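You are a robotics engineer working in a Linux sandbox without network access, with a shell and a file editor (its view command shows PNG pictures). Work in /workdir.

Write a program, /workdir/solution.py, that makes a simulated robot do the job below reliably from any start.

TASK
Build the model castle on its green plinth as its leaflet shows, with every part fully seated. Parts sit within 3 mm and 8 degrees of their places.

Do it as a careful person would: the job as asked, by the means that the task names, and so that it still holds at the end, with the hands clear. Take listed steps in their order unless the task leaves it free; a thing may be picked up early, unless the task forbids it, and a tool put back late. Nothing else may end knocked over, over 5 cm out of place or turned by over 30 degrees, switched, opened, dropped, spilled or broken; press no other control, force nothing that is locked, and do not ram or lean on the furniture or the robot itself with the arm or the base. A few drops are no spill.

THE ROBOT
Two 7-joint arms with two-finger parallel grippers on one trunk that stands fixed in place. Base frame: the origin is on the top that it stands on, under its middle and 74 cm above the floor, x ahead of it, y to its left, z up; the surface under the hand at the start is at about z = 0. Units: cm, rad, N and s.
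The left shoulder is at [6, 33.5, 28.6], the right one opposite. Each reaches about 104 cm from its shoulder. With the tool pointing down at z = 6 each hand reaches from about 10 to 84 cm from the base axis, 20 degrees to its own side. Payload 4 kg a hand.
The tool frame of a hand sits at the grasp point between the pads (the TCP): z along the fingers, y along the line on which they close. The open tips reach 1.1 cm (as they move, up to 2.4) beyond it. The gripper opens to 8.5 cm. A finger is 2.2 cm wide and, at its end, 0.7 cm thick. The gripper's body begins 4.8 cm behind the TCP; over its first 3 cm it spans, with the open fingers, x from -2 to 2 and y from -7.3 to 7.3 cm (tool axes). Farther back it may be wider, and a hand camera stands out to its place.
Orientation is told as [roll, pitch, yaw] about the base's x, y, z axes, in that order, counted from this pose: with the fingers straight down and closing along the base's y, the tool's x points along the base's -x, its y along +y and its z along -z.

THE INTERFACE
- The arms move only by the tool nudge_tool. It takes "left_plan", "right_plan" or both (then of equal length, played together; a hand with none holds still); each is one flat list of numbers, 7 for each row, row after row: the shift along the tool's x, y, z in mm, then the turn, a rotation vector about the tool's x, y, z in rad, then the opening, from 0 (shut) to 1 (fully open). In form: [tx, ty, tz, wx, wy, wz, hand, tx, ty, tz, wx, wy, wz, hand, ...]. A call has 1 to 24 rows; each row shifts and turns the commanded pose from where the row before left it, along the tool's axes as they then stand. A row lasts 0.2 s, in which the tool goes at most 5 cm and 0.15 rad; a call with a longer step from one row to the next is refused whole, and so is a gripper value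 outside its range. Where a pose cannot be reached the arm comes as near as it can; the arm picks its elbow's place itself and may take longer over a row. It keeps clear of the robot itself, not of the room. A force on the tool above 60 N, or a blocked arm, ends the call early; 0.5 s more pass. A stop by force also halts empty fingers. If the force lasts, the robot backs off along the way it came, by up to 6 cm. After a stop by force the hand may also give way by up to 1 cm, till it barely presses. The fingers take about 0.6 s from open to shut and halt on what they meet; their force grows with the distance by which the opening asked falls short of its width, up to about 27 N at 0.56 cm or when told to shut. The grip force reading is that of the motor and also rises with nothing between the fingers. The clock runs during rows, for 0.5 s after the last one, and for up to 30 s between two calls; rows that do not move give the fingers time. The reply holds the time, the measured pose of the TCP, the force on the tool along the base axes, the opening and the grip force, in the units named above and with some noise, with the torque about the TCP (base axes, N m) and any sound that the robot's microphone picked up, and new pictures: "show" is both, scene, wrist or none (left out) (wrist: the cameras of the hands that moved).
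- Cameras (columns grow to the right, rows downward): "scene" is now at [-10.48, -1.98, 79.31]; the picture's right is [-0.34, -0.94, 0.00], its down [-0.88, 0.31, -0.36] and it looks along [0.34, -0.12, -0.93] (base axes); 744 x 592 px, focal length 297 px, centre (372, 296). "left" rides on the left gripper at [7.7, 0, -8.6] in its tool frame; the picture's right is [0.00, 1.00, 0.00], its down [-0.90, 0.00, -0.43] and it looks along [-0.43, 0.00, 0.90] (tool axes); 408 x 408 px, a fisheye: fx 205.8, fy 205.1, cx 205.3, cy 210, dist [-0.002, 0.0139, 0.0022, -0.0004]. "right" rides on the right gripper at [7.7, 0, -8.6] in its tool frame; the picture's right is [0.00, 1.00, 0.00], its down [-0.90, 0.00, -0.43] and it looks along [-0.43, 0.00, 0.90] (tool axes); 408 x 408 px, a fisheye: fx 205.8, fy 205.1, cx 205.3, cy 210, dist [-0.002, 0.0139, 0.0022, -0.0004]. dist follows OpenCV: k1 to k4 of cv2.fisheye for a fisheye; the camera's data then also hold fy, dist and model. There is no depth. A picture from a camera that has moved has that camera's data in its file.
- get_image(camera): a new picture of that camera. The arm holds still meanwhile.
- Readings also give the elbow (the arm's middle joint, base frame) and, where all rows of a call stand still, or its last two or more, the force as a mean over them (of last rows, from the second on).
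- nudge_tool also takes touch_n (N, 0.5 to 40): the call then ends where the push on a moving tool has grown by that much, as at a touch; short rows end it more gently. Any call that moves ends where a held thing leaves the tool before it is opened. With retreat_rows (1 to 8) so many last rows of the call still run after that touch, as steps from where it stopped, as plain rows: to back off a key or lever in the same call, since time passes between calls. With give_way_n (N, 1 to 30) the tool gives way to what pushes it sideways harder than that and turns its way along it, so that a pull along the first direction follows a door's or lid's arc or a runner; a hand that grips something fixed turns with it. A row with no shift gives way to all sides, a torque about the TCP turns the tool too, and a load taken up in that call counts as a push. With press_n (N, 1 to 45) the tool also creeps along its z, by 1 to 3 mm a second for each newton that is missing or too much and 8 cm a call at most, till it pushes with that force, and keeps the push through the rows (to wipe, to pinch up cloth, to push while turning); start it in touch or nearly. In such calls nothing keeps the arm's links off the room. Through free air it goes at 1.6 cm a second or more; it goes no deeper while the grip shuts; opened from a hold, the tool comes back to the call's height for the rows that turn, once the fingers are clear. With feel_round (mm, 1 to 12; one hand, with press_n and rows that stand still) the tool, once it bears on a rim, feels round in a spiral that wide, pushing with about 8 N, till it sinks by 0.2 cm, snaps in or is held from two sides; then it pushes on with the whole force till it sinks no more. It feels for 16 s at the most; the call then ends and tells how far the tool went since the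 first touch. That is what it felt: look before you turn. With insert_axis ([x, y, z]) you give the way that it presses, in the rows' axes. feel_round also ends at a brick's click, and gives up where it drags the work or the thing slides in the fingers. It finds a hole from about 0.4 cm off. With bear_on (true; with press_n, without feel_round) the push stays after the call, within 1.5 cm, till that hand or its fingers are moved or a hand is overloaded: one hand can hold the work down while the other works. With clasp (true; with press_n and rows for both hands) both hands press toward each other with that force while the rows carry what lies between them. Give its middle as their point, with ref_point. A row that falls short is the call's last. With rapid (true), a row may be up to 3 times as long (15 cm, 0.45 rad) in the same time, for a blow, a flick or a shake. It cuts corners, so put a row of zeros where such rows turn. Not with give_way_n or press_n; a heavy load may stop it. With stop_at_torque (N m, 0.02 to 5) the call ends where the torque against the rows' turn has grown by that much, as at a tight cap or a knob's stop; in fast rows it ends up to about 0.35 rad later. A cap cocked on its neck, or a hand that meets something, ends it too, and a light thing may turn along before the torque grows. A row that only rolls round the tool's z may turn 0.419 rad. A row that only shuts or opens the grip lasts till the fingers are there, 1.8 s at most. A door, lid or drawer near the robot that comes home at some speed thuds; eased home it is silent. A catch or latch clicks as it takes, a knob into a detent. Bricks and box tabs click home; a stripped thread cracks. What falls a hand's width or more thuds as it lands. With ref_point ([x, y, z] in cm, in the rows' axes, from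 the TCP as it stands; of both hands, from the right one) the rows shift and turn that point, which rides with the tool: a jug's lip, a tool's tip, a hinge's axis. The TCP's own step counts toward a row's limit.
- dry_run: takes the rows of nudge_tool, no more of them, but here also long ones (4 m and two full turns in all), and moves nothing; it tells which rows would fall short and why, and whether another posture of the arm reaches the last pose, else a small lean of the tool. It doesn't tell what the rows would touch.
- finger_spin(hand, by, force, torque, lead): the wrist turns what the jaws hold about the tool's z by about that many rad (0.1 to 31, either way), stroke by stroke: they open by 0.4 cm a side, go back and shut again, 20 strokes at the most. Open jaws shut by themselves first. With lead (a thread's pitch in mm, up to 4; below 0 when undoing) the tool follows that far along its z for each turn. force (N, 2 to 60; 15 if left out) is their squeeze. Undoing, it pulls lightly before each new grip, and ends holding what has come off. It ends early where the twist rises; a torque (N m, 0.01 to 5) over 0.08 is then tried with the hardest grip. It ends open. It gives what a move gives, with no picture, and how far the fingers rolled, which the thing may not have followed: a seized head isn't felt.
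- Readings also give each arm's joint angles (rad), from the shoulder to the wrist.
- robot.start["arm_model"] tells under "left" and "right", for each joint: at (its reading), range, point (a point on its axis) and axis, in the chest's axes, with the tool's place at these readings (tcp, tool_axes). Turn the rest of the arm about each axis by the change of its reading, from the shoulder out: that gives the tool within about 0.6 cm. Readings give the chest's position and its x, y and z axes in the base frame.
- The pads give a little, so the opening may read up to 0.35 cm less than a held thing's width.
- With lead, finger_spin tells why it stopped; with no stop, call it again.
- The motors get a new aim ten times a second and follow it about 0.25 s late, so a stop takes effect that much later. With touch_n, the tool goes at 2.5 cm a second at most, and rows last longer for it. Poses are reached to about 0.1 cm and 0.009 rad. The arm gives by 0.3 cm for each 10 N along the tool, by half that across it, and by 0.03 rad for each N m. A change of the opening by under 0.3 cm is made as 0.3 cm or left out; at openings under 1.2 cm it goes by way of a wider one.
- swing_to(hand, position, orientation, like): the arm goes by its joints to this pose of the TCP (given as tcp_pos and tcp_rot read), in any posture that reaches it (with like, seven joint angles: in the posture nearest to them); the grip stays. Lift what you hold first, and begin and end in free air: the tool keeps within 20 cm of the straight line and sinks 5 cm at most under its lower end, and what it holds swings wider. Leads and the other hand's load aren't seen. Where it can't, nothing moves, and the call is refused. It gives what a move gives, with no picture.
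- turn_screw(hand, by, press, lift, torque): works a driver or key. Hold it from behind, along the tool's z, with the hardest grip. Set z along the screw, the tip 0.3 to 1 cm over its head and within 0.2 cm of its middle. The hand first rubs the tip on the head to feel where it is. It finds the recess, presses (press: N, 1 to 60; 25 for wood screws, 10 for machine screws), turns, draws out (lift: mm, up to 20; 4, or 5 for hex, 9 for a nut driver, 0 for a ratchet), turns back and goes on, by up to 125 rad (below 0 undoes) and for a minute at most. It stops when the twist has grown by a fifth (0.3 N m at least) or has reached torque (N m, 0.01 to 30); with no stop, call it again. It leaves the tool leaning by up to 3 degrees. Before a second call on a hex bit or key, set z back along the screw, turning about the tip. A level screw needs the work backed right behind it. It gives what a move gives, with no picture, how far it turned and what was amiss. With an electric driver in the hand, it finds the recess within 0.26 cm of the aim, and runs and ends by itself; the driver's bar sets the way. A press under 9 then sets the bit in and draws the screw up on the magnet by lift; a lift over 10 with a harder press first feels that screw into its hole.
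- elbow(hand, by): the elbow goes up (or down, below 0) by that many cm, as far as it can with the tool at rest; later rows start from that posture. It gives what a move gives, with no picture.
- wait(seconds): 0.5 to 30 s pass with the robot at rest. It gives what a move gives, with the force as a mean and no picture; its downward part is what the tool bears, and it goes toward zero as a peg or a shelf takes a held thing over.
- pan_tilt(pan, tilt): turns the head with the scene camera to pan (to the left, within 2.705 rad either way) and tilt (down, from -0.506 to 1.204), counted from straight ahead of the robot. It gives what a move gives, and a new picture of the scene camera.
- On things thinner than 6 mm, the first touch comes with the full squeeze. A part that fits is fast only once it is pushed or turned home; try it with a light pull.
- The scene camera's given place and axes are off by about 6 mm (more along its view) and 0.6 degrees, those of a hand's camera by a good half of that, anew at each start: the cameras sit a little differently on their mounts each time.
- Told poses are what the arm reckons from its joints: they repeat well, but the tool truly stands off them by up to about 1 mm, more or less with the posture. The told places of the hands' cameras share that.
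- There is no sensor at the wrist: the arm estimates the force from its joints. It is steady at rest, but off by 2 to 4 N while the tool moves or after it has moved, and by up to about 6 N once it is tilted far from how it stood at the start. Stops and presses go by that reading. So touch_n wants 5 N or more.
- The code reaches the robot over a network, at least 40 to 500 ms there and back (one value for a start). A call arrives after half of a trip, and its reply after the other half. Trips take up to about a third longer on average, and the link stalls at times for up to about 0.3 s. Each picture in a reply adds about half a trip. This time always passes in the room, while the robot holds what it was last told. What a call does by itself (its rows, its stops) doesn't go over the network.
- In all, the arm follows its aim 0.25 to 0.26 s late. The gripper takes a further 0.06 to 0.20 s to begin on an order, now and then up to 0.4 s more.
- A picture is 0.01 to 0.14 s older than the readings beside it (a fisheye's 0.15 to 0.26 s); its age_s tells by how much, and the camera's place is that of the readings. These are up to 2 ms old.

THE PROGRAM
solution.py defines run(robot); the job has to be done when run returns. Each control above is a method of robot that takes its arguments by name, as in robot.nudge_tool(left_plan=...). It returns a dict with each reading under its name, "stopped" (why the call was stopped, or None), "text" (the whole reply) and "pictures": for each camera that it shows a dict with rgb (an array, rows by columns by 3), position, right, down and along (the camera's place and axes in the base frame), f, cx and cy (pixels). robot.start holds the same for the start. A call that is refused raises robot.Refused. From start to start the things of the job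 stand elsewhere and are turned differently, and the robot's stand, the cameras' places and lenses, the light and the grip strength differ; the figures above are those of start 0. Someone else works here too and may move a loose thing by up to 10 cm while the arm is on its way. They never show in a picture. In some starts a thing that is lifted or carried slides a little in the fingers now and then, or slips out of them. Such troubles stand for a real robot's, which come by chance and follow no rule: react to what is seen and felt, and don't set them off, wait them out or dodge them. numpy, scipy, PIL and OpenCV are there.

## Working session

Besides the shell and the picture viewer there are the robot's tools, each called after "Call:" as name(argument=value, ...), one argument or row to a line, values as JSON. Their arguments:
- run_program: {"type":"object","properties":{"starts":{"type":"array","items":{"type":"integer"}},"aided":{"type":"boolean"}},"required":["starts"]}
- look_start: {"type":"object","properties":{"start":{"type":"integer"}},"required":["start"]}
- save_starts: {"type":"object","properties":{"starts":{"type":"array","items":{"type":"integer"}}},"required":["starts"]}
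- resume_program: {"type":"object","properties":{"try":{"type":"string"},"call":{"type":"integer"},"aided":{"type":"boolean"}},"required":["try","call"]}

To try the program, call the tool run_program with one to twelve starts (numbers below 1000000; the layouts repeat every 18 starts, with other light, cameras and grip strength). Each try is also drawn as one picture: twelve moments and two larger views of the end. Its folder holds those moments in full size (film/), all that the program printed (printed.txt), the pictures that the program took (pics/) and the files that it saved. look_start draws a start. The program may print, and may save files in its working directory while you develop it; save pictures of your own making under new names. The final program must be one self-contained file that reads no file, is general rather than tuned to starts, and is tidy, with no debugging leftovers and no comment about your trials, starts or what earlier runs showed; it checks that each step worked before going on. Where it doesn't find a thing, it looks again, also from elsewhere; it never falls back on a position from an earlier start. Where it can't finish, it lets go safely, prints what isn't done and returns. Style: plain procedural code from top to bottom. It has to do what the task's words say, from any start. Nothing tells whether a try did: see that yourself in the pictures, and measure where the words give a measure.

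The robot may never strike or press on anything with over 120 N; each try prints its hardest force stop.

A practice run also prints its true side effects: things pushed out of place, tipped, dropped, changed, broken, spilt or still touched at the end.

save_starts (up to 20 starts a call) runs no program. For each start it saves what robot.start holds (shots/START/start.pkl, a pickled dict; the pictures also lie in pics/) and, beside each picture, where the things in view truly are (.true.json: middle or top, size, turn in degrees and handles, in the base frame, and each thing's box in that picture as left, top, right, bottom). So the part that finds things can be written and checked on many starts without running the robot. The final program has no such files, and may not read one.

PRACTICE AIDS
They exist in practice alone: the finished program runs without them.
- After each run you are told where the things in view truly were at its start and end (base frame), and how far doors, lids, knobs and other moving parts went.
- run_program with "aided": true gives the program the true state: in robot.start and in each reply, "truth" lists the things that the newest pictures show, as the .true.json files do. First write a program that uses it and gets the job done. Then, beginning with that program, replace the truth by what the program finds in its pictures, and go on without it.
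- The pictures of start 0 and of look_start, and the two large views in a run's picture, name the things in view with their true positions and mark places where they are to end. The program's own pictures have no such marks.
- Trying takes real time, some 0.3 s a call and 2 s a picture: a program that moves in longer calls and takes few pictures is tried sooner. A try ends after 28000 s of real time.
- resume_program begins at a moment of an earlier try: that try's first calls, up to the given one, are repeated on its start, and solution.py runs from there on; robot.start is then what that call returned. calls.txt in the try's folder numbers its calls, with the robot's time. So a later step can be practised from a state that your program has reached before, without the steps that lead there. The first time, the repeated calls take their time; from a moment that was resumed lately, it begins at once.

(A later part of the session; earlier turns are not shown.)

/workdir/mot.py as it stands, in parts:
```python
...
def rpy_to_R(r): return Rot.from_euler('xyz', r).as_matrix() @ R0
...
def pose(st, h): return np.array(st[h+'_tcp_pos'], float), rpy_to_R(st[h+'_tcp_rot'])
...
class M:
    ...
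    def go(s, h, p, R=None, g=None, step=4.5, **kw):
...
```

Call:
run_program(
  starts=[0],
  aided=true,
)

```text
start 0: the program ran to its end; ended at 43 s after 32 calls; force stops 0; side effects: none; picture: runs/002_start0/film.png
truly, at the start (base frame, cm): long castle wall middle [41.5, -30.0, 3.2], turned -90.0 degrees; short castle wall middle [20.4, -21.3, 3.2], turned 90.0 degrees; short castle wall middle [25.7, -27.8, 3.2], turned -34.0 degrees; castle gate middle [41.0, 13.0, 4.2], turned -90.0 degrees; portcullis middle [32.5, -28.5, 4.6], turned -90.0 degrees; gatehouse top middle [47.5, 31.3, 1.3], turned 172.0 degrees; grey tower foot middle [17.1, 30.2, 2.7], turned 0.0 degrees; white turret middle [35.4, 18.0, 3.1], turned -49.0 degrees; blue turret roof middle [33.1, 28.8, 3.0], turned 164.0 degrees; grey tower foot middle [45.3, -0.2, 3.1], turned 40.0 degrees; white turret middle [47.5, 20.2, 3.1], turned -174.0 degrees; blue turret roof middle [27.0, 18.6, 3.0], turned 171.0 degrees; castle keep middle [34.2, -35.6, 5.0], turned 18.0 degrees; keep battlement middle [27.7, -47.7, 2.0], turned -159.0 degrees; red flag middle [41.5, -43.5, 3.5], turned -90.0 degrees; castle leaflet middle [62.8, -11.0, 13.3], turned -90.0 degrees
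truly, at the end (base frame, cm): long castle wall middle [41.5, -30.0, 3.2], turned -90.0 degrees; short castle wall middle [20.4, -21.3, 3.2], turned 90.0 degrees; short castle wall middle [25.7, -27.8, 3.2], turned -34.0 degrees; castle gate middle [41.0, 13.0, 4.2], turned -90.0 degrees; portcullis middle [32.5, -28.5, 4.6], turned -90.0 degrees; gatehouse top middle [47.5, 31.3, 1.3], turned 172.0 degrees; grey tower foot middle [17.1, 30.2, 2.7], turned 0.0 degrees; white turret middle [35.4, 18.0, 3.1], turned -49.0 degrees; blue turret roof middle [33.1, 28.8, 3.0], turned 164.0 degrees; grey tower foot middle [45.3, -0.2, 3.1], turned 40.0 degrees; white turret middle [47.5, 20.2, 3.1], turned -174.0 degrees; blue turret roof middle [27.0, 18.6, 3.0], turned 171.0 degrees; castle keep middle [34.2, -35.6, 5.0], turned 18.0 degrees; keep battlement middle [27.7, -47.7, 2.0], turned -159.0 degrees; red flag middle [41.5, -43.5, 3.5], turned -90.0 degrees; castle plinth middle [30.5, -8.5, 2.0], turned -90.0 degrees
/workdir/runs/002_start0 solution.py 3.13.15 (main, Aug  5 2026, 12:25:43) [GCC 15.3.0]
['Refused', 'start']
left to [35 35 35] err [ 0.02  0.03 -0.06] ang 0.0028 t 4.5
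time: 4.5
left_tcp_pos: [35.02, 35.03, 34.94]
left_tcp_rot: [-0.002, -0.002, 0.0]
left_force: [1.1, -1.1, 1.4]
left_moment: [0.28, -0.08, 0.08]
left_grip_width: 8.53
left_finger_force: 0.0
left_joint angles: [-1.644, 0.183, -1.751, 1.744, 0.182, 1.433, 3.005]
left_elbow: [4.2, 39.9, 70.11]
right_tcp_pos: [48.43, -24.69, 28.27]
right_tcp_rot: [0.0, 0.0, 0.0]
right_force: [-0.3, -0.2, 0.0]
right_moment: [0.02, -0.03, 0.05]
right_grip_width: 8.53
right_finger_force: 0.1
right_joint angles: [-0.527, 0.579, -1.194, 1.527, 0.543, 1.403, 2.442]
right_elbow: [25.01, -45.21, 64.11]
left joints allow a turn about the tool's z of: [1.047, -6.283]
chest position: [-0.01, -0.01, 28.57]
chest axes: [[1.0, 0.0, 0.0], [0.0, 1.0, 0.0], [0.0, 0.0, 1.0]]
head pan, tilt: [-0.346, 1.201]
right to [ 52 -25  20] err [ 0.06  0.01 -0.05] ang 0.0045 t 6.8
right to [ 52 -16  20] err [-0.03 -0.05  0.07] ang 0.0045 t 9.1
right to [52 -7 20] err [ 0.03  0.01 -0.02] ang 0.0081 t 10.9
right to [52  2 20] err [-0.05  0.08  0.02] ang 0.0057 t 12.5
right to [47.5  2.  13. ] err [ 0.01 -0.18  0.02] ang 0.0063 t 14.2
right to [47.5 -7.  13. ] err [-0.03  0.2  -0.07] ang 0.0045 t 16.5
right to [ 47.5 -16.   13. ] err [ 0.01 -0.05  0.  ] ang 0.0057 t 18.4
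right to [ 47.5 -25.   13. ] err [-0.05  0.06 -0.04] ang 0.0042 t 19.9
right to [ 35 -25  25] err [0.09 0.07 0.01] ang 0.0028 t 23.3
right to [32.  -8.5  8. ] err [ 0.14 -0.18  0.04] ang 0.0035 t 26.1
right to [36.  -8.5 12. ] err [-0.11 -0.02 -0.12] ang 0.0035 t 28.4
right to [ 28 -14   7] err [0.01 0.01 0.1 ] ang 0.0045 t 30.4
right to [28 -3  7] err [ 0.06 -0.11  0.04] ang 0.0057 t 32.8
right to [ 38 -14   7] err [-0.06  0.12 -0.11] ang 0.0054 t 35.5
right to [38 -3  7] err [ 0.07 -0.08 -0.04] ang 0.0057 t 38.0
taken
dict_keys(['stopped', 'text', 'taken', 'truth', 'pictures'])
right to [ 35 -35  35] err [-0.26  0.18  0.07] ang 0.0075 t 42.0
```

```bash
cd /workdir; ls -R runs/002_start0 | head -90; cat runs/002_start0/calls.txt | head
```

```text
runs/002_start0:
calls.txt
film
film.png
pics
printed.txt
solution.py

runs/002_start0/film:
00_0s.png
01_7s.png
02_7s.png
03_12s.png
04_18s.png
05_26s.png
06_26s.png
07_33s.png
08_38s.png
09_42s.png
10_42s.png
11_43s.png

runs/002_start0/pics:
000_left.json
000_left.png
000_right.json
000_right.png
000_scene.json
000_scene.png
004_right.json
004_right.png
006_right.json
006_right.png
008_right.json
008_right.png
011_right.json
011_right.png
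013_right.json
013_right.png
015_right.json
015_right.png
018_right.json
018_right.png
020_right.json
020_right.png
024_right.json
024_right.png
026_right.json
026_right.png
028_right.json
028_right.png
031_right.json
031_right.png
033_right.json
033_right.png
036_right.json
036_right.png
038_scene.json
038_scene.png
1 4.5 s nudge_tool
2 6.8 s nudge_tool
3 7.1 s get_image
4 9.1 s nudge_tool
5 9.4 s get_image
6 10.9 s nudge_tool
7 11.2 s get_image
8 12.5 s nudge_tool
9 12.8 s get_image
10 14.2 s nudge_tool
```

```bash
cd /workdir; cat > mont.py <<'EOF'
import sys, cv2, numpy as np
def mont(files, cols, scale, out, crop=None):
    ims=[]
    for f in files:
        im=cv2.imread(f) if isinstance(f,str) else f
        if crop: im=im[crop[1]:crop[3],crop[0]:crop[2]]
        im=cv2.resize(im,None,fx=scale,fy=scale,interpolation=cv2.INTER_CUBIC if scale>1 else cv2.INTER_AREA)
        if isinstance(f,str): cv2.putText(im,f.split('/')[-1][:-4],(4,14),0,0.45,(0,255,255),1)
        ims.append(im)
    h=max(i.shape[0] for i in ims); w=max(i.shape[1] for i in ims)
    rows=(len(ims)+cols-1)//cols
    M=np.zeros((rows*h,cols*w,3),np.uint8)
    for k,i in enumerate(ims):
        M[k//cols*h:k//cols*h+i.shape[0],k%cols*w:k%cols*w+i.shape[1]]=i
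    cv2.imwrite(out,M)
if __name__=='__main__':
    mont(sys.argv[4:],int(sys.argv[1]),float(sys.argv[2]),sys.argv[3])
EOF
P=runs/002_start0/pics; python3 mont.py 2 2 v/a.png $P/004_right.png $P/006_right.png $P/008_right.png $P/011_right.png;  python3 mont.py 2 2 v/b.png $P/013_right.png $P/015_right.png $P/018_right.png $P/020_right.png
```

```text
(no output)
```

View /workdir/v/a.png

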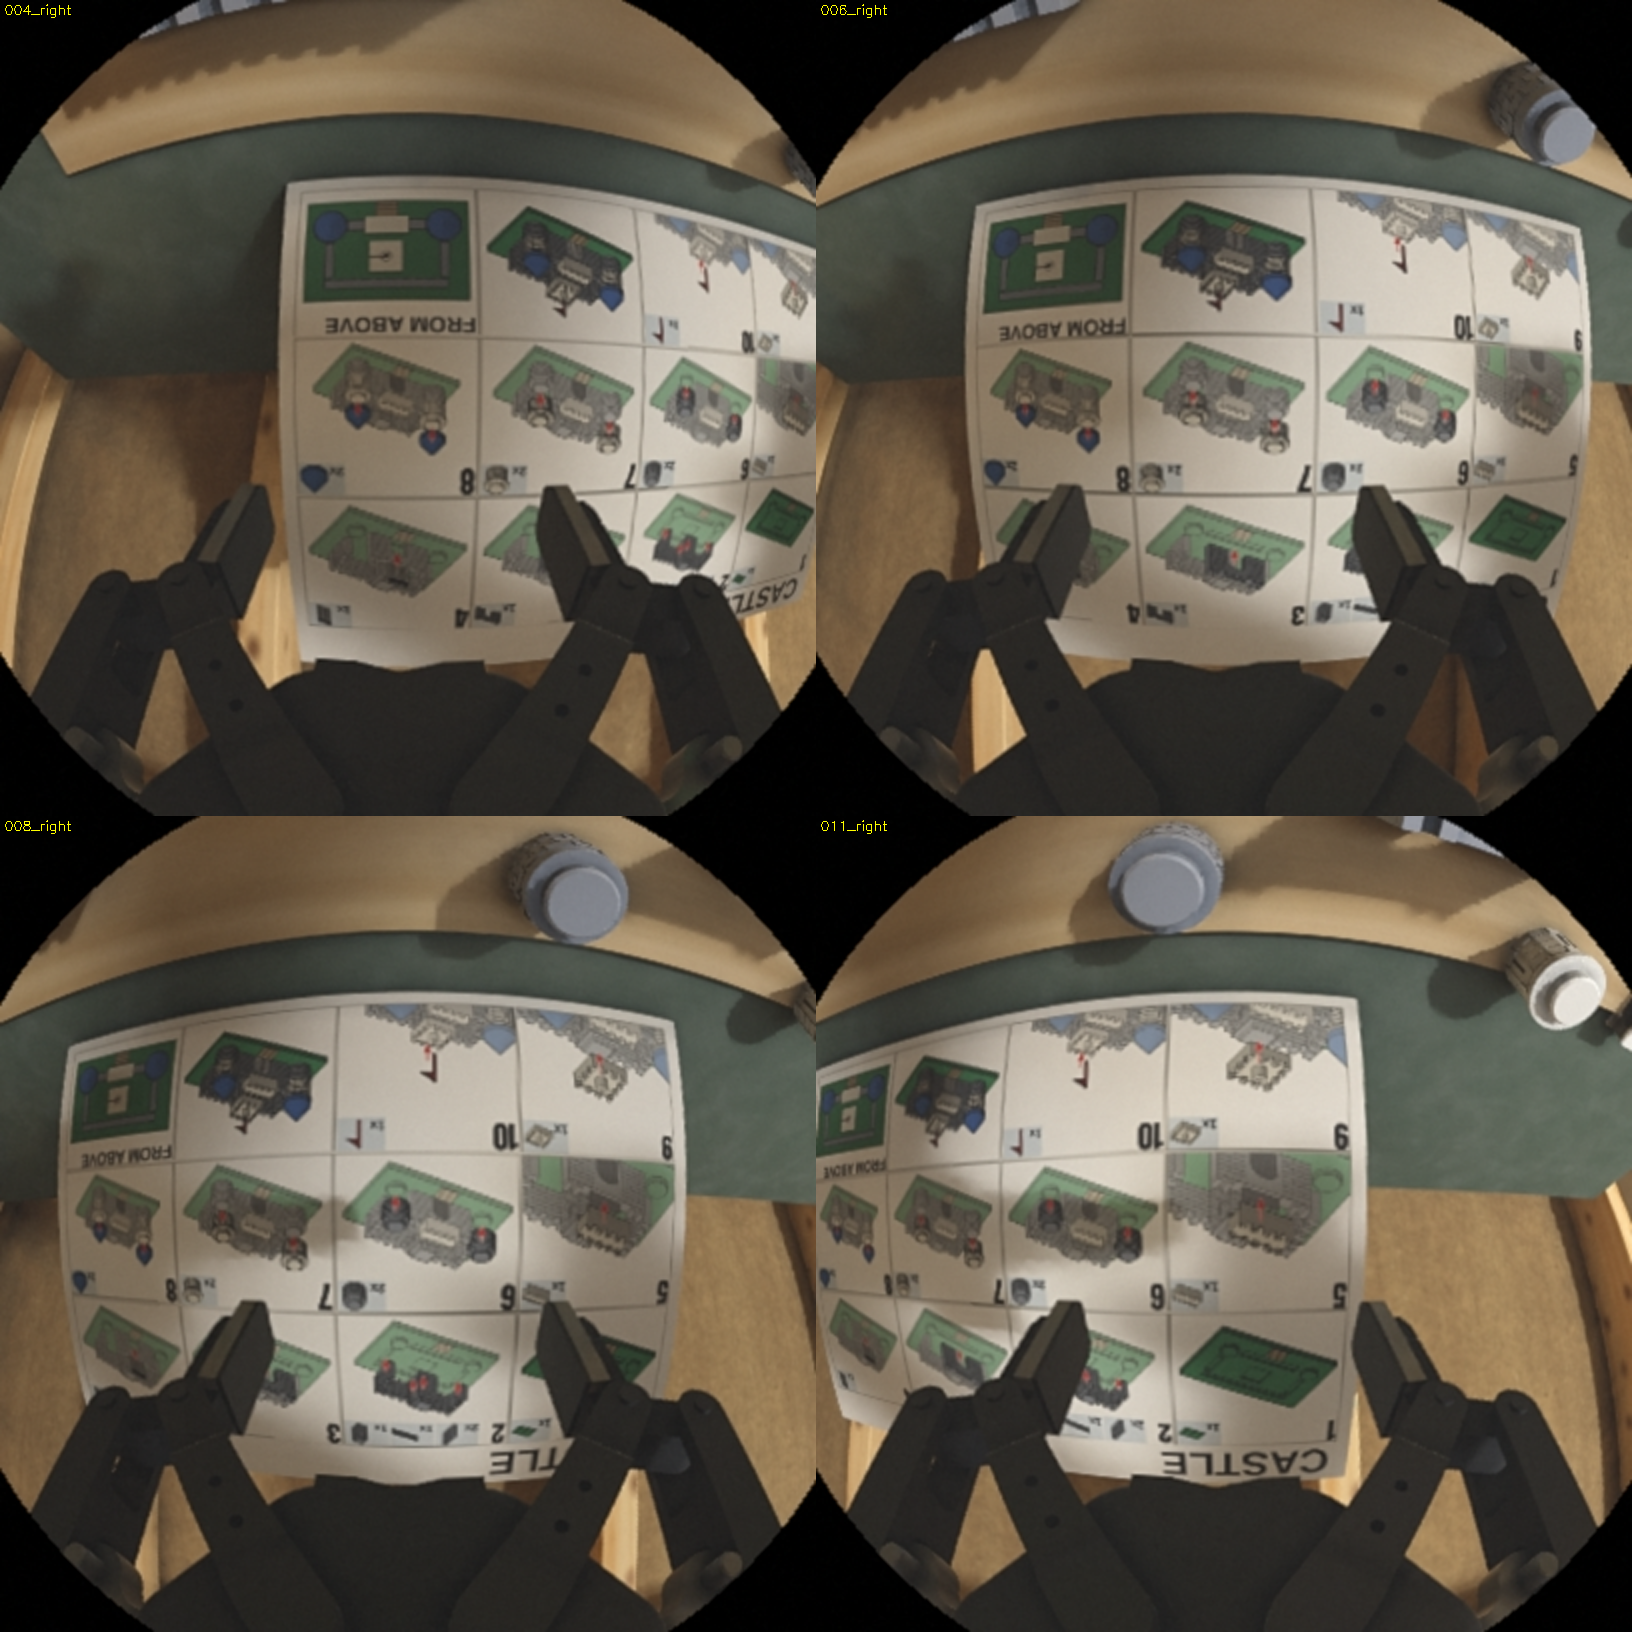

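```bash
cd /workdir; P=runs/002_start0/pics; python3 mont.py 2 2 v/a.png $P/024_right.png $P/026_right.png $P/028_right.png $P/036_right.png
```

```text
(no output)
```

View /workdir/v/a.png

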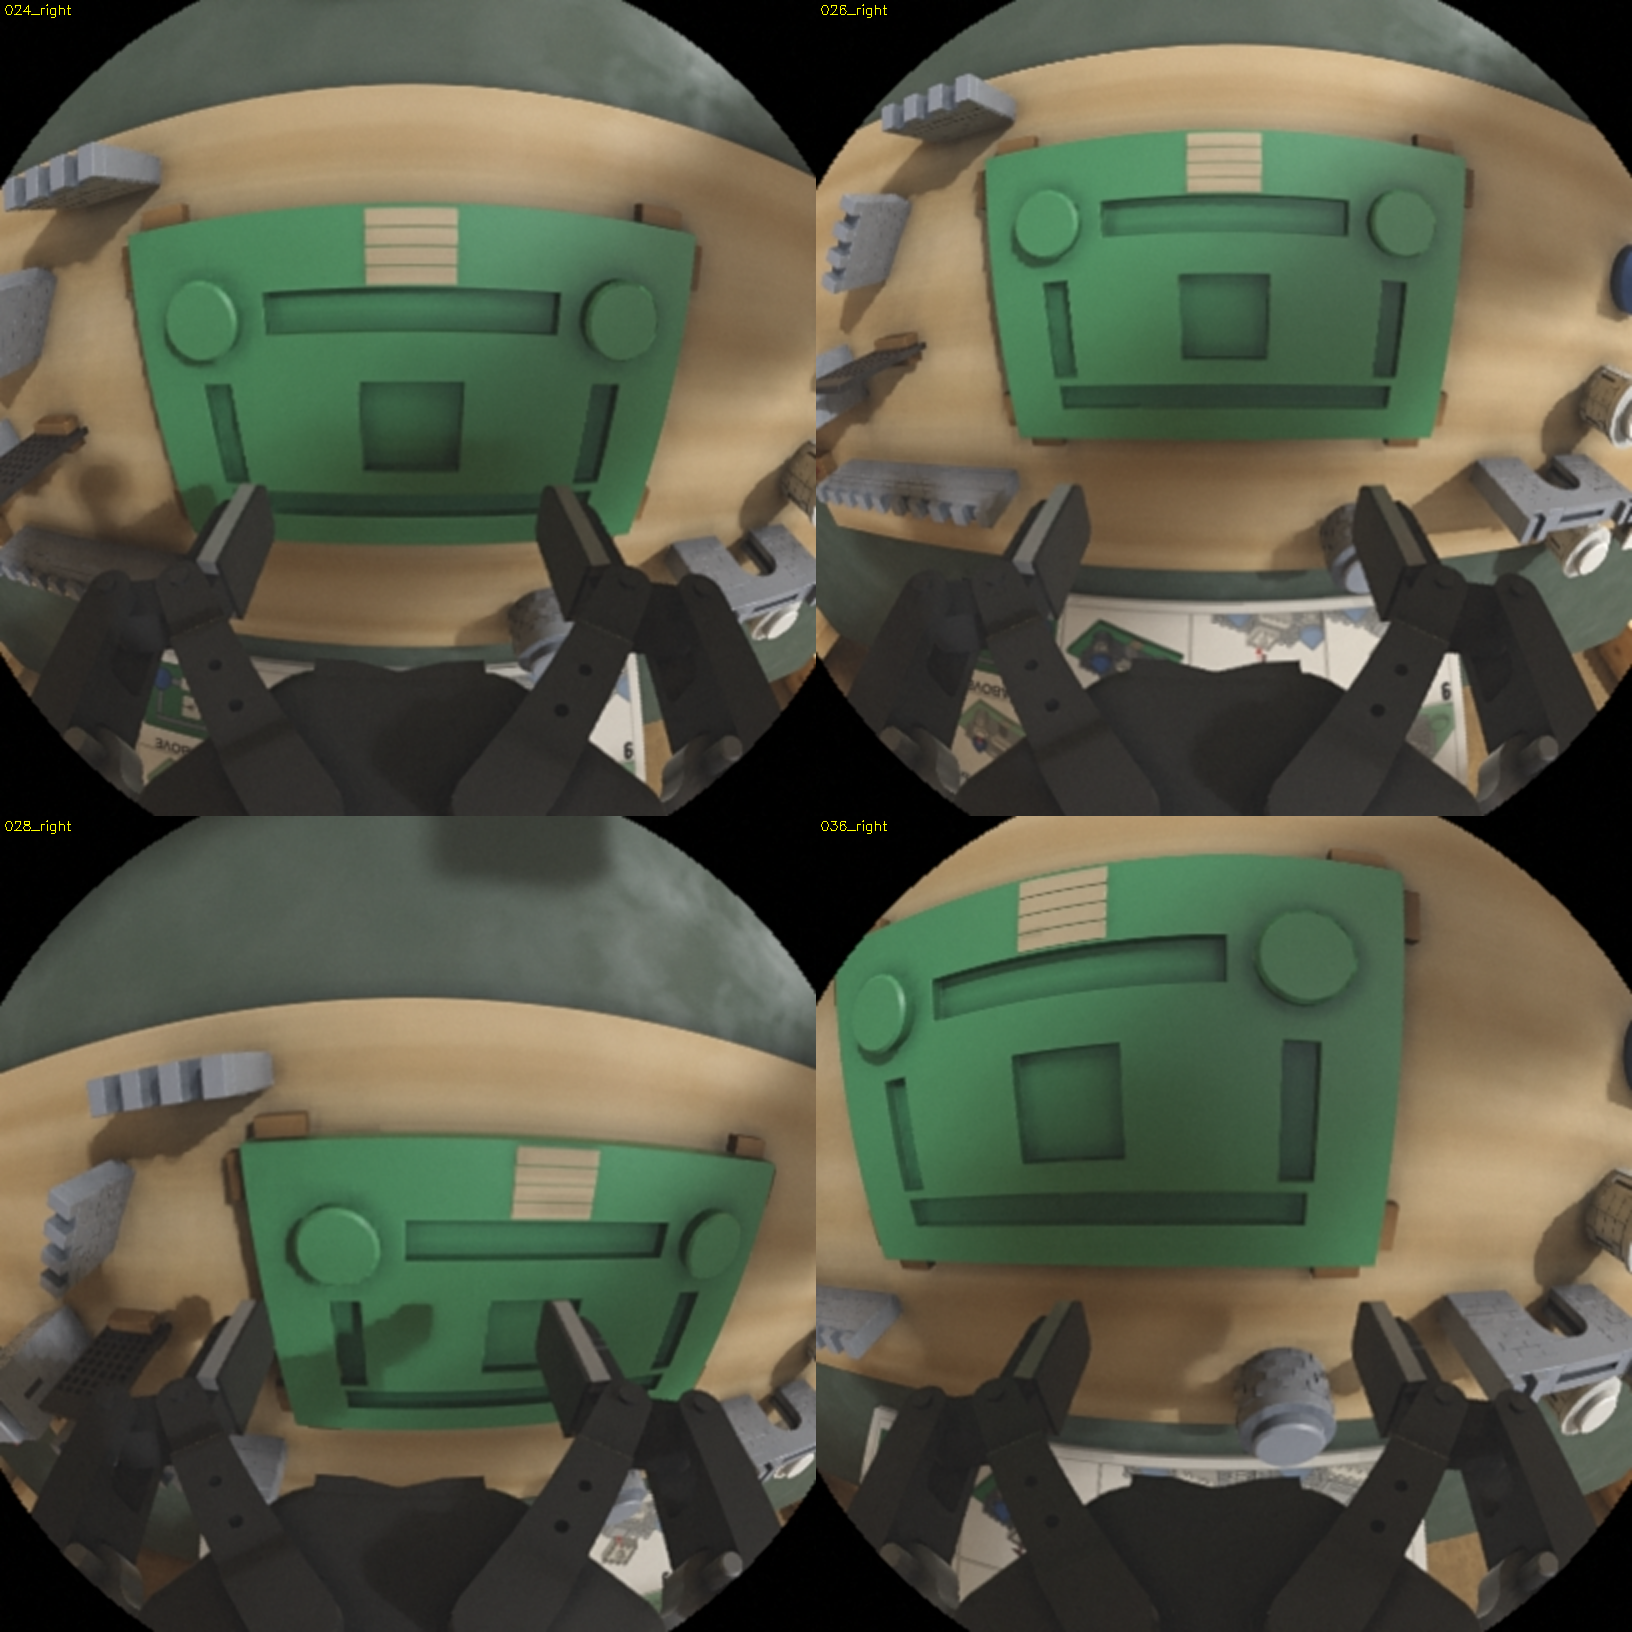

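View /workdir/runs/002_start0/film.png

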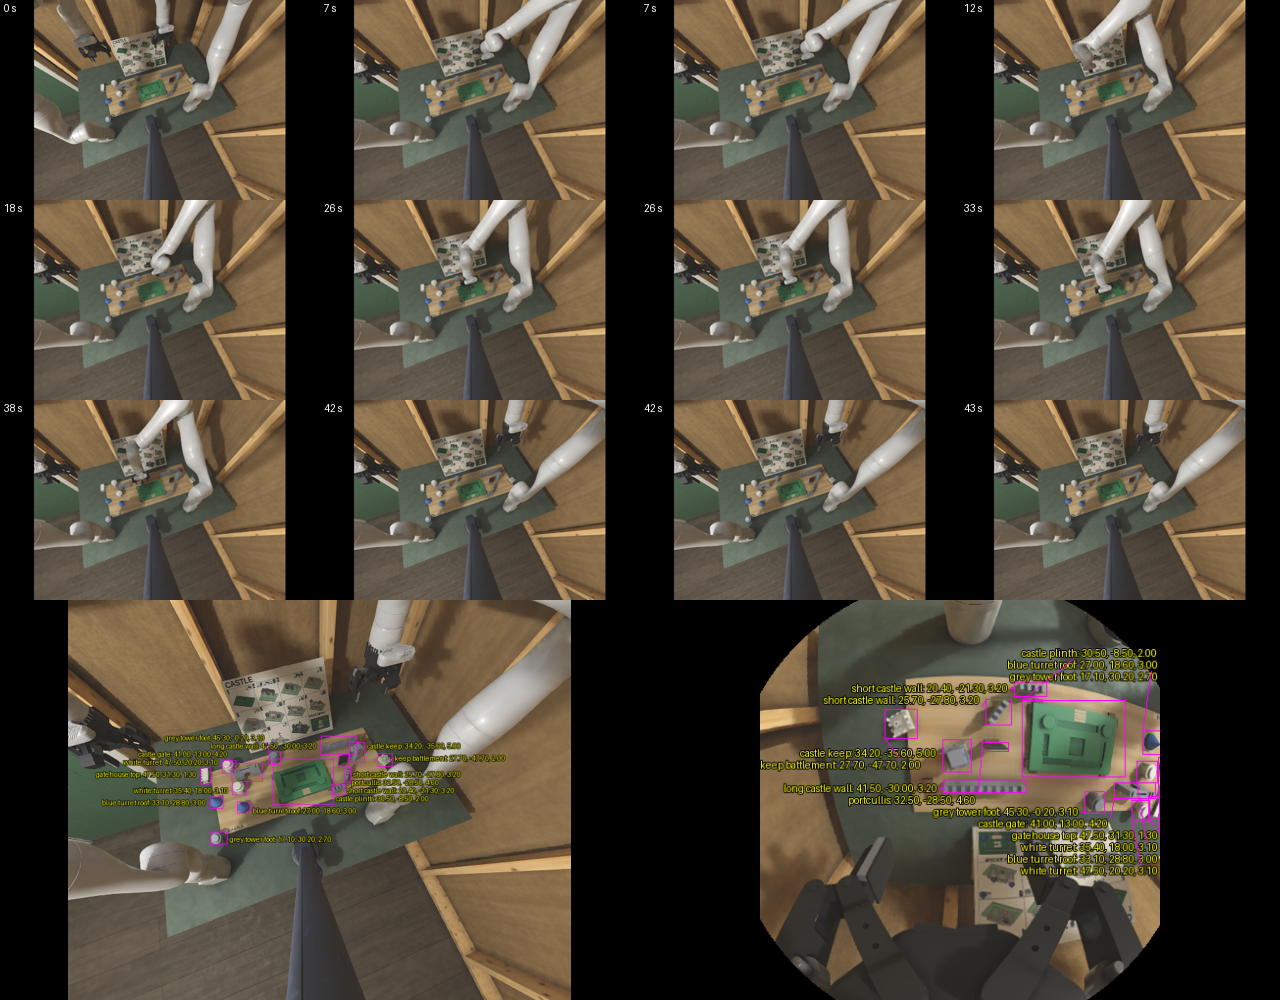

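```bash
cd /workdir; cat >> mot.py <<'EOF'
CAM_T = np.array([7.7, 0, -8.6])
CAM_A = np.array([-0.431, 0, 0.9024])
def look_pose(target, R, dist, up=0.0):
    """TCP position such that the camera sees target at dist, `up` rad above the picture's middle"""
    a = np.arctan2(-0.431, 0.9024) + up
    d = R @ np.array([np.sin(a), 0, np.cos(a)])
    return np.array(target, float) - d*dist - R @ CAM_T
EOF
cat > solution.py <<'EOF'
import sys, os
sys.path.insert(0, '/workdir')
import numpy as np
from mot import *
def run(robot):
    m = M(robot)
    m.go('left', [35, 35, 35], rpy_to_R([0,0,0]))
    t=np.radians(26.8)
    u=np.array([np.sin(t),0,np.cos(t)]); n=np.array([-np.cos(t),0,np.sin(t)])
    R = rpy_to_R([0,-(np.pi/2-t),0])
    m.go('right', [45,-25,25], R)
    for s in (23,14,6.5):
        ys=(-26,-16,-6,4)
        for y in (ys if s!=14 else ys[::-1]):
            c=np.array([53.15,y,0])+u*s
            Rr = R if s>10 else rpy_to_R([0,-0.75,0])
            p=look_pose(c,Rr,12.5 if s>10 else 13,0.3)
            print('clear', (p-np.array([53.15,y,0]))@n)
            m.go('right', p, Rr)
            robot.get_image(camera='right')
EOF
```

```text
(no output)
```

Call:
run_program(
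  starts=[0],
)

```text
start 0: the program ran to its end; ended at 34 s after 26 calls; force stops 0; side effects: none; picture: runs/003_start0/film.png
truly, at the start (base frame, cm): long castle wall middle [41.5, -30.0, 3.2], turned -90.0 degrees; short castle wall middle [20.4, -21.3, 3.2], turned 90.0 degrees; short castle wall middle [25.7, -27.8, 3.2], turned -34.0 degrees; castle gate middle [41.0, 13.0, 4.2], turned -90.0 degrees; portcullis middle [32.5, -28.5, 4.6], turned -90.0 degrees; gatehouse top middle [47.5, 31.3, 1.3], turned 172.0 degrees; grey tower foot middle [17.1, 30.2, 2.7], turned 0.0 degrees; white turret middle [35.4, 18.0, 3.1], turned -49.0 degrees; blue turret roof middle [33.1, 28.8, 3.0], turned 164.0 degrees; grey tower foot middle [45.3, -0.2, 3.1], turned 40.0 degrees; white turret middle [47.5, 20.2, 3.1], turned -174.0 degrees; blue turret roof middle [27.0, 18.6, 3.0], turned 171.0 degrees; castle keep middle [34.2, -35.6, 5.0], turned 18.0 degrees; keep battlement middle [27.7, -47.7, 2.0], turned -159.0 degrees; red flag middle [41.5, -43.5, 3.5], turned -90.0 degrees; castle leaflet middle [62.8, -11.0, 13.3], turned -90.0 degrees
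truly, at the end (base frame, cm): long castle wall middle [41.5, -30.0, 3.2], turned -90.0 degrees; short castle wall middle [20.4, -21.3, 3.2], turned 90.0 degrees; short castle wall middle [25.7, -27.8, 3.2], turned -34.0 degrees; castle gate middle [41.0, 13.0, 4.2], turned -90.0 degrees; portcullis middle [32.5, -28.5, 4.6], turned -90.0 degrees; gatehouse top middle [47.5, 31.3, 1.3], turned 172.0 degrees; grey tower foot middle [17.1, 30.2, 2.7], turned 0.0 degrees; white turret middle [35.4, 18.0, 3.1], turned -49.0 degrees; blue turret roof middle [33.1, 28.8, 3.0], turned 164.0 degrees; grey tower foot middle [45.3, -0.2, 3.1], turned 40.0 degrees; white turret middle [47.5, 20.2, 3.1], turned -174.0 degrees; blue turret roof middle [27.0, 18.6, 3.0], turned 171.0 degrees; castle keep middle [34.2, -35.6, 5.0], turned 18.0 degrees; keep battlement middle [27.7, -47.7, 2.0], turned -159.0 degrees; red flag middle [41.5, -43.5, 3.5], turned -90.0 degrees; castle leaflet middle [62.8, -11.0, 13.3], turned -90.0 degrees
left to [35 35 35] err [ 0.02  0.03 -0.06] ang 0.0028 t 4.5
right to [ 45 -25  25] err [0.64 0.08 0.53] ang 0.1991 t 8.4
clear 3.7677742083161294
right to [ 62.81 -26.    27.48] err [-0.03 -0.08  0.03] ang 0.0059 t 10.7
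clear 3.7677742083161294
right to [ 62.81 -16.    27.48] err [ 0.02 -0.14  0.11] ang 0.0074 t 13.2
clear 3.7677742083161294
right to [62.81 -6.   27.48] err [-0.    0.07 -0.  ] ang 0.0022 t 14.9
clear 3.7677742083161294
right to [62.81  4.   27.48] err [-0.1  -0.02  0.04] ang 0.0022 t 17.1
clear 3.7677742083161285
right to [58.75  4.   19.45] err [0.03 0.1  0.1 ] ang 0.0023 t 19.7
clear 3.7677742083161285
right to [58.75 -6.   19.45] err [-0.01 -0.03 -0.03] ang 0.0039 t 21.5
clear 3.7677742083161285
right to [ 58.75 -16.    19.45] err [0.05 0.02 0.02] ang 0.0033 t 23.3
clear 3.7677742083161285
right to [ 58.75 -26.    19.45] err [ 0.01 -0.01  0.05] ang 0.0028 t 25.1
clear 1.989295110178801
right to [ 57.43 -26.    12.88] err [-0.01 -0.04 -0.  ] ang 0.0068 t 27.1
clear 1.989295110178801
right to [ 57.43 -16.    12.88] err [ 0.06  0.04 -0.04] ang 0.0085 t 28.9
clear 1.989295110178801
right to [57.43 -6.   12.88] err [-0.01  0.03  0.13] ang 0.0053 t 30.9
clear 1.989295110178801
right to [57.43  4.   12.88] err [ 0.01 -0.08 -0.1 ] ang 0.0055 t 33.3
```

```bash
cd /workdir; cat > cam.py <<'EOF'
import json, numpy as np, cv2
def load(path):
    c=json.load(open(path[:-4]+'.json'))
    for k in ('position','right','down','along'): c[k]=np.array(c[k],float)
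    c['rgb']=cv2.imread(path)[:,:,::-1].copy()
    return c
def project(c,P):
    P=np.asarray(P,float)
    q=(P-c['position'])@np.array([c['right'],c['down'],c['along']]).T
    if 'dist' in c:
        r=np.hypot(q[...,0],q[...,1])+1e-12; th=np.arctan2(r,q[...,2]); k=c['dist']; t2=th*th
        d=th*(1+t2*(k[0]+t2*(k[1]+t2*(k[2]+t2*k[3]))))
        return np.stack([c['f']*d*q[...,0]/r+c['cx'],c['fy']*d*q[...,1]/r+c['cy']],-1)
    return np.stack([c['f']*q[...,0]/q[...,2]+c['cx'],c['f']*q[...,1]/q[...,2]+c['cy']],-1)
def rect(c,o,ex,ey,w,h,res):
    xs=(np.arange(int(w/res))+.5)*res-w/2; ys=(np.arange(int(h/res))+.5)*res-h/2
    P=np.array(o)+xs[None,:,None]*np.array(ex)+ys[:,None,None]*np.array(ey)
    uv=project(c,P).astype(np.float32)
    return cv2.remap(c['rgb'],uv[...,0],uv[...,1],cv2.INTER_LANCZOS4)
EOF
python3 -c "
from cam import *
from mont import mont
import glob
fs=sorted(glob.glob('runs/003_start0/pics/*_right.png'))[1:]
t=np.radians(26.8); u=np.array([np.sin(t),0,np.cos(t)])
ims={}
k=0
for i,s in enumerate((22.5,13.5,5)):
    ys=(-26,-16,-6,4)
    for y in (ys if i!=1 else ys[::-1]):
        c=load(fs[k]);k+=1
        im=rect(c,np.array([53.15,y,0])+u*s,[0,-1,0],-u,11.5,10,0.025)
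        im=np.clip(im.astype(float)*235/np.percentile(im,90),0,255).astype(np.uint8)
        ims[(i,-y)]=im[:,:,::-1]
mont([ims[k] for k in sorted(ims)],4,1,'v/a.png')
"
```

```text
(no output)
```

View /workdir/v/a.png

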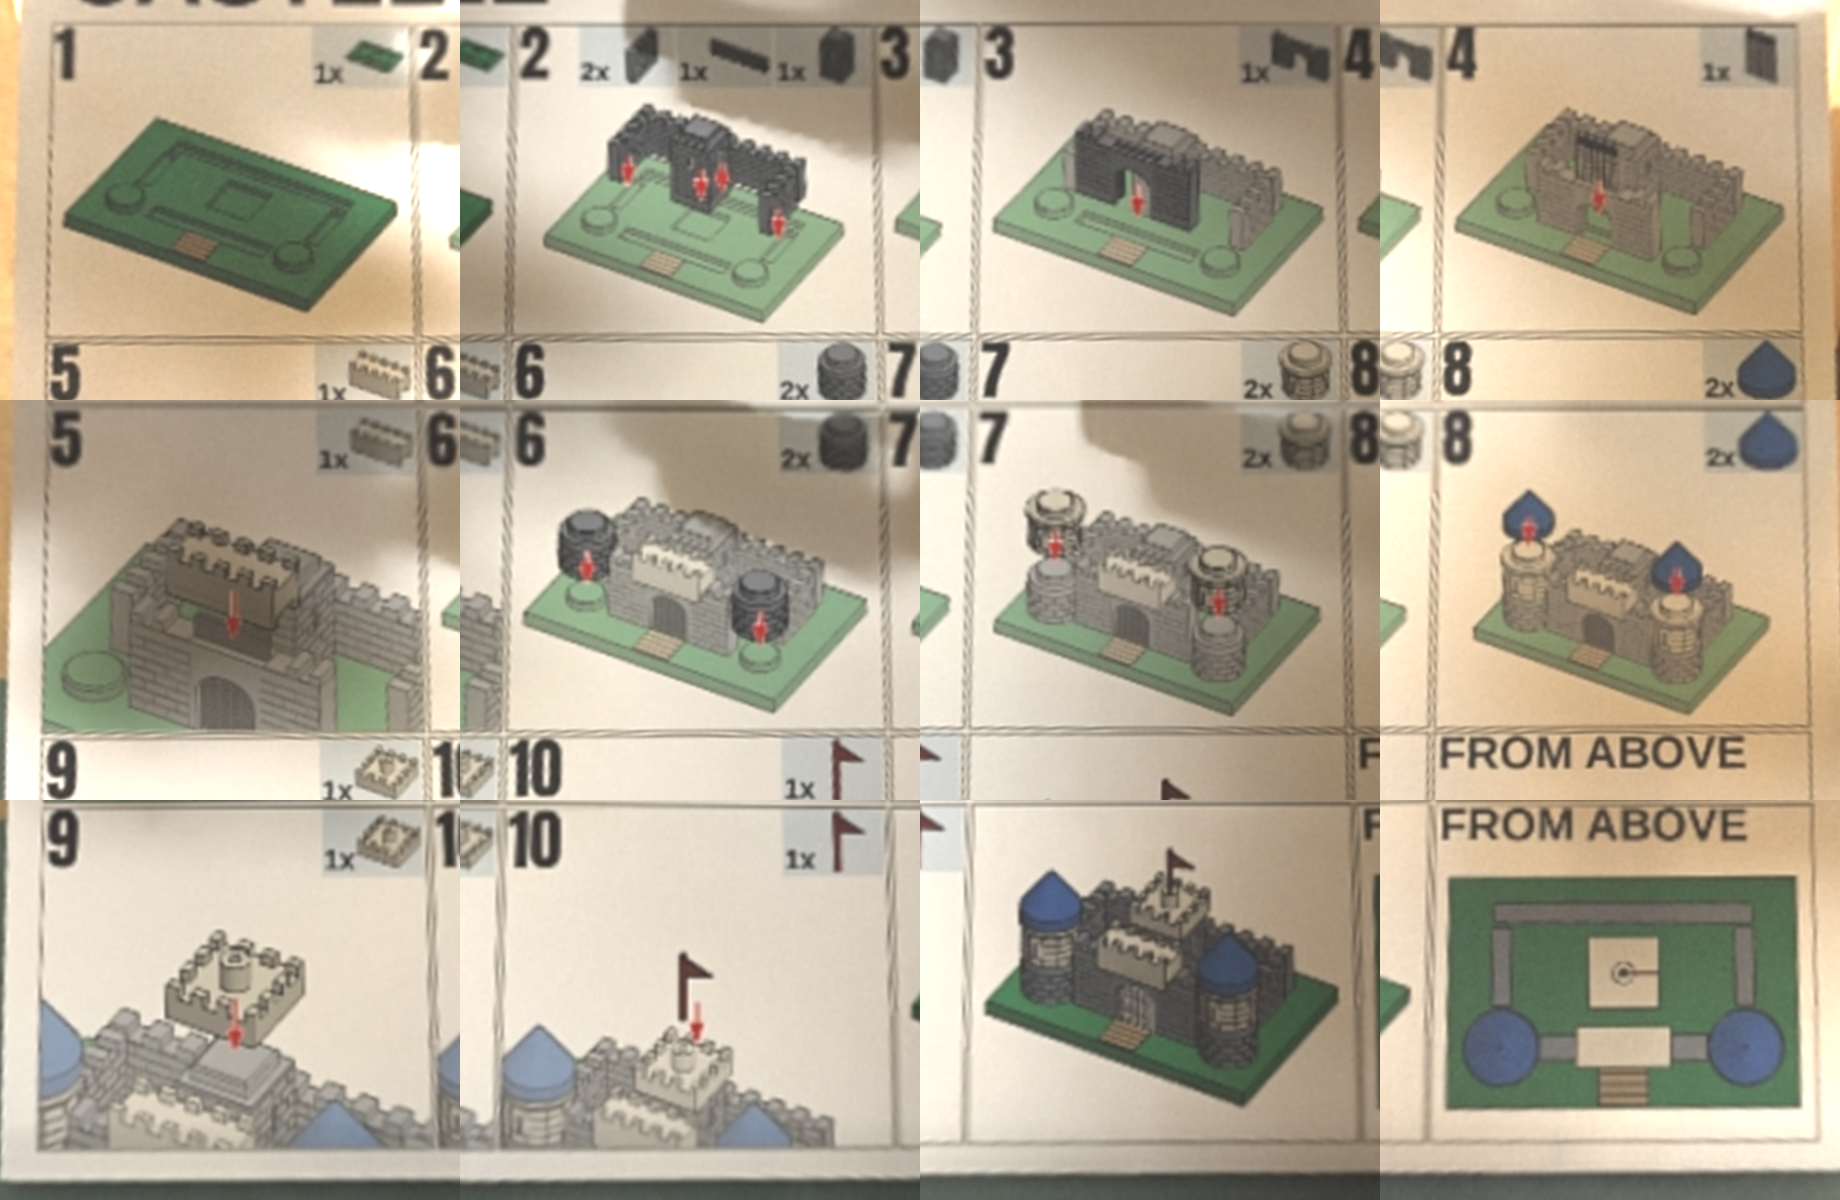

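```bash
cd /workdir
cat > solution.py <<'EOF'
import sys, os, json
sys.path.insert(0, '/workdir')
import numpy as np
from mot import *
def hold(m,h,g,n=1,**kw):
    m.g[h]=g
    m.st=m.r.nudge_tool(**{h+'_plan':[0,0,0,0,0,0,g]*n},**kw)
    return m.st
def run(robot):
    m = M(robot)
    T=json.load(open('/workdir/shots/4/pics/000_scene.true.json'))['things']
    jobs=[('right',2,1.2),('right',0,1.2),('right',4,.4),('right',12,4),('right',13,4.6),('right',14,.5),('left',3,1.6),('left',5,2.6),('left',9,4.4),('left',7,5),('left',11,4.8)]
    for h,i,w in jobs:
        t=T[i]; o='left' if h=='right' else 'right'; s=1 if h=='right' else -1
        print('=====',t['name'])
        c=np.array(t['centre']); top=t['foot_top_z'][1]
        yaw=np.radians(t['yaw'])%np.pi if i not in (9,7,11) else np.pi/2
        if i in (12,13): yaw=yaw%(np.pi/2)
        zg=top-{12:1.2,13:0.6,14:0.2,3:1.3,9:0.6,7:0.6,11:2.3,5:0.6}.get(i,0.4)
        if i==14: c[1]+=0.95
        R=rpy_to_R([0,0,yaw])
        Pc=np.array([40,10-s*3,30.])
        zB=np.array([0,-s,0.]); xB=np.array([0,0,1.]); RB=np.array([xB,np.cross(zB,xB),zB]).T
        d={0:10,3:8,12:8}.get(i,6.5)
        pB=Pc-RB@np.array([8.5,0,-8.6+d])
        m.go(o,pB+np.array([0,s*12,0]),RB,g=0)
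        m.go(h,[c[0],c[1],17],R,g=min(1,(w+2)/8.5))
        robot.get_image(camera=h)
        m.go(h,[c[0],c[1],zg+1.3],R)
        hold(m,h,0); print('grip',m.st[h+'_grip_width'],m.st[h+'_finger_force'])
        pg=pose(m.st,h)[0]
        m.go(h,[c[0],c[1],22],R)
        robot.get_image(camera=h)
        off=pg[2]-c[2]
        m.go(h,Pc+[0,0,off],rpy_to_R([0,0,np.pi/2 if s==1 else np.pi*1.5]) if False else rpy_to_R([0,0,0]))
        m.go(o,pB,RB)
        robot.get_image(camera=o)
        for y in (np.pi/4,np.pi/2):
            m.go(h,Pc+[0,0,off],rpy_to_R([0,0,y*s]))
            robot.get_image(camera=o)
        for tl in (0.8,1.5):
            Rt=Rot.from_rotvec([s*tl,0,0]).as_matrix()@rpy_to_R([0,0,np.pi/2*s])
            m.go(h,Pc-Rt[:,2]*off-[0,s*1.5*(tl>1),0],Rt)
            robot.get_image(camera=o)
        m.go(o,pB+np.array([0,s*12,0]),RB)
        m.go(h,[c[0],c[1],22],R)
        m.go(h,pg+[0,0,2],R)
        m.go(h,pg+[0,0,0.03],R,step=0.5)
        hold(m,h,min(1,(w+2)/8.5))
        m.go(h,[c[0],c[1],22],R)
EOF
```

```text
(no output)
```

Call:
run_program(
  starts=[4],
  aided=true,
)

```text
start 4: the program ran to its end; ended at 349 s after 266 calls; force stops 1, the hardest at 67 N; side effects: pressed on wallx- with the arm or base; picture: runs/004_start4/film.png
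truly, at the start (base frame, cm): long castle wall middle [42.3, -8.3, 3.2], turned -153.0 degrees; short castle wall middle [15.9, 11.8, 2.8], turned 3.0 degrees; short castle wall middle [38.4, -18.0, 3.2], turned -149.0 degrees; castle gate middle [41.0, 33.0, 4.2], turned -90.0 degrees; portcullis middle [32.5, -8.5, 4.6], turned -90.0 degrees; gatehouse top middle [32.2, 37.0, 2.5], turned -42.0 degrees; grey tower foot middle [18.7, 27.3, 3.1], turned -51.0 degrees; white turret middle [21.3, 37.5, 3.1], turned -144.0 degrees; blue turret roof middle [24.4, 49.4, 3.0], turned 82.0 degrees; grey tower foot middle [43.2, 17.8, 3.1], turned 129.0 degrees; white turret middle [48.5, 40.7, 3.1], turned -55.0 degrees; blue turret roof middle [33.0, 49.3, 3.0], turned 67.0 degrees; castle keep middle [24.2, -25.5, 5.0], turned 165.0 degrees; keep battlement middle [47.6, -20.2, 2.3], turned -21.0 degrees; red flag middle [41.5, -23.5, 3.5], turned -90.0 degrees; castle plinth middle [30.5, 11.5, 2.0], turned -90.0 degrees
truly, at the end (base frame, cm): long castle wall middle [42.3, -8.2, 3.2], turned -153.0 degrees; short castle wall middle [15.9, 11.8, 2.8], turned 3.0 degrees; short castle wall middle [38.5, -17.9, 3.2], turned -149.0 degrees; castle gate middle [41.0, 33.0, 4.2], turned -90.0 degrees; portcullis middle [33.0, -23.6, 1.1], turned 154.0 degrees; gatehouse top middle [32.2, 37.0, 2.5], turned -42.0 degrees; grey tower foot middle [18.7, 27.3, 3.1], turned -51.0 degrees; white turret middle [21.3, 37.5, 3.1], turned -144.0 degrees; blue turret roof middle [24.4, 49.4, 3.0], turned 82.0 degrees; grey tower foot middle [43.3, 17.8, 3.1], turned 130.0 degrees; white turret middle [48.5, 40.7, 3.1], turned -55.0 degrees; blue turret roof middle [31.0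, 49.2, 3.0], turned 67.0 degrees; castle keep middle [23.6, -3.6, 2.9], turned -19.0 degrees; keep battlement middle [46.3, 5.2, 2.4], turned 106.0 degrees; red flag middle [41.5, -23.5, 3.5], turned -90.0 degrees; castle parts board middle [33.5, 11.5, 1.2], turned -90.0 degrees
rr [-0.04 -0.07  0.09] ang 0.0064 t 294.5
right to [40.  15.1 21.5] err [ 0.   -0.03  0.03] ang 0.0003 t 295.6
left to [40.   13.   41.94] err [ 0.   -0.02  0.04] ang 0.0033 t 297.7
left to [40.   13.   41.94] err [-0.06 -0.04 -0.16] ang 0.2628 t 299.6
left to [40.   21.57 38.32] err [ 0.04 -0.04 -0.04] ang 0.0131 t 301.8
left to [40.   26.41 30.84] err [-0.1  -3.35  5.19] ang 0.479 t 303.1
stopped stopped in row 3 (right hand): the arm was blocked (upper arm on something outside); the commanded pose is now the measured one
right to [40.   3.1 21.5] err [-0.46  4.58 -0.09] ang 0.0076 t 304.7
left to [21.3 37.5 22. ] err [ 0.03 -0.04 -0.05] ang 0.0032 t 309.9
left to [21.31 37.54 17.04] err [-0.03  0.01  0.03] ang 0.0045 t 311.0
left to [21.31 37.54 15.07] err [0.   0.05 0.  ] ang 0.0073 t 312.7
left to [21.3 37.5 22. ] err [ 0.01 -0.09  0.02] ang 0.007 t 315.2
===== blue turret roof
stopped stopped in row 2 (right hand): the arm was blocked (upper arm on something outside); the commanded pose is now the measured one
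right to [40.   3.1 21.5] err [-1.58  4.54 -0.06] ang 0.0408 t 316.2
left to [33.  49.3 17. ] err [-0.03  0.07 -0.08] ang 0.0034 t 317.7
left to [33.  49.3  4.1] err [-0.01 -0.02  0.07] ang 0.0034 t 319.4
grip 4.24 29.7
stopped stopped in row 2 (left hand): the held thing left the tool; the commanded pose is now the measured one
left to [33.  49.3 22. ] err [ 1.00e-02  0.00e+00 -1.06e+01] ang 0.006 t 322.3
left to [40.  13.  31.3] err [ 0.01 -0.02 -0.01] ang 0.003 t 325.8
right to [40.  15.1 21.5] err [ 0.04 -0.01  0.02] ang 0.0018 t 327.0
left to [40.  13.  31.3] err [ 0.04 -0.09  0.01] ang 0.0067 t 329.0
left to [40.  13.  31.3] err [-0.07  0.04  0.  ] ang 0.0048 t 331.1
left to [40.   13.93 30.91] err [-0.05 -0.02  0.02] ang 0.0101 t 333.3
left to [40.   15.8  30.09] err [-0.11 -0.9   0.42] ang 0.339 t 335.0
stopped stopped in row 3 (right hand): the arm was blocked (upper arm on something outside); the commanded pose is now the measured one
right to [40.   3.1 21.5] err [-0.36  4.59 -0.1 ] ang 0.0052 t 336.6
left to [33.  49.3 22. ] err [-0.04 -0.02 -0.15] ang 0.0055 t 342.0
left to [33.02 49.3   6.3 ] err [0.04 0.05 1.13] ang 0.0056 t 343.4
stopped stopped in row 5 (left hand): the force on the tool passed its limit at 67 N (the readings are from after the stop); the commanded pose is now the measured one
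left to [33.02 49.3   4.33] err [0.09 0.11 3.14] ang 0.0139 t 344.9
left to [33.  49.3 22. ] err [-0.04  0.02 -0.1 ] ang 0.0058 t 348.7
```

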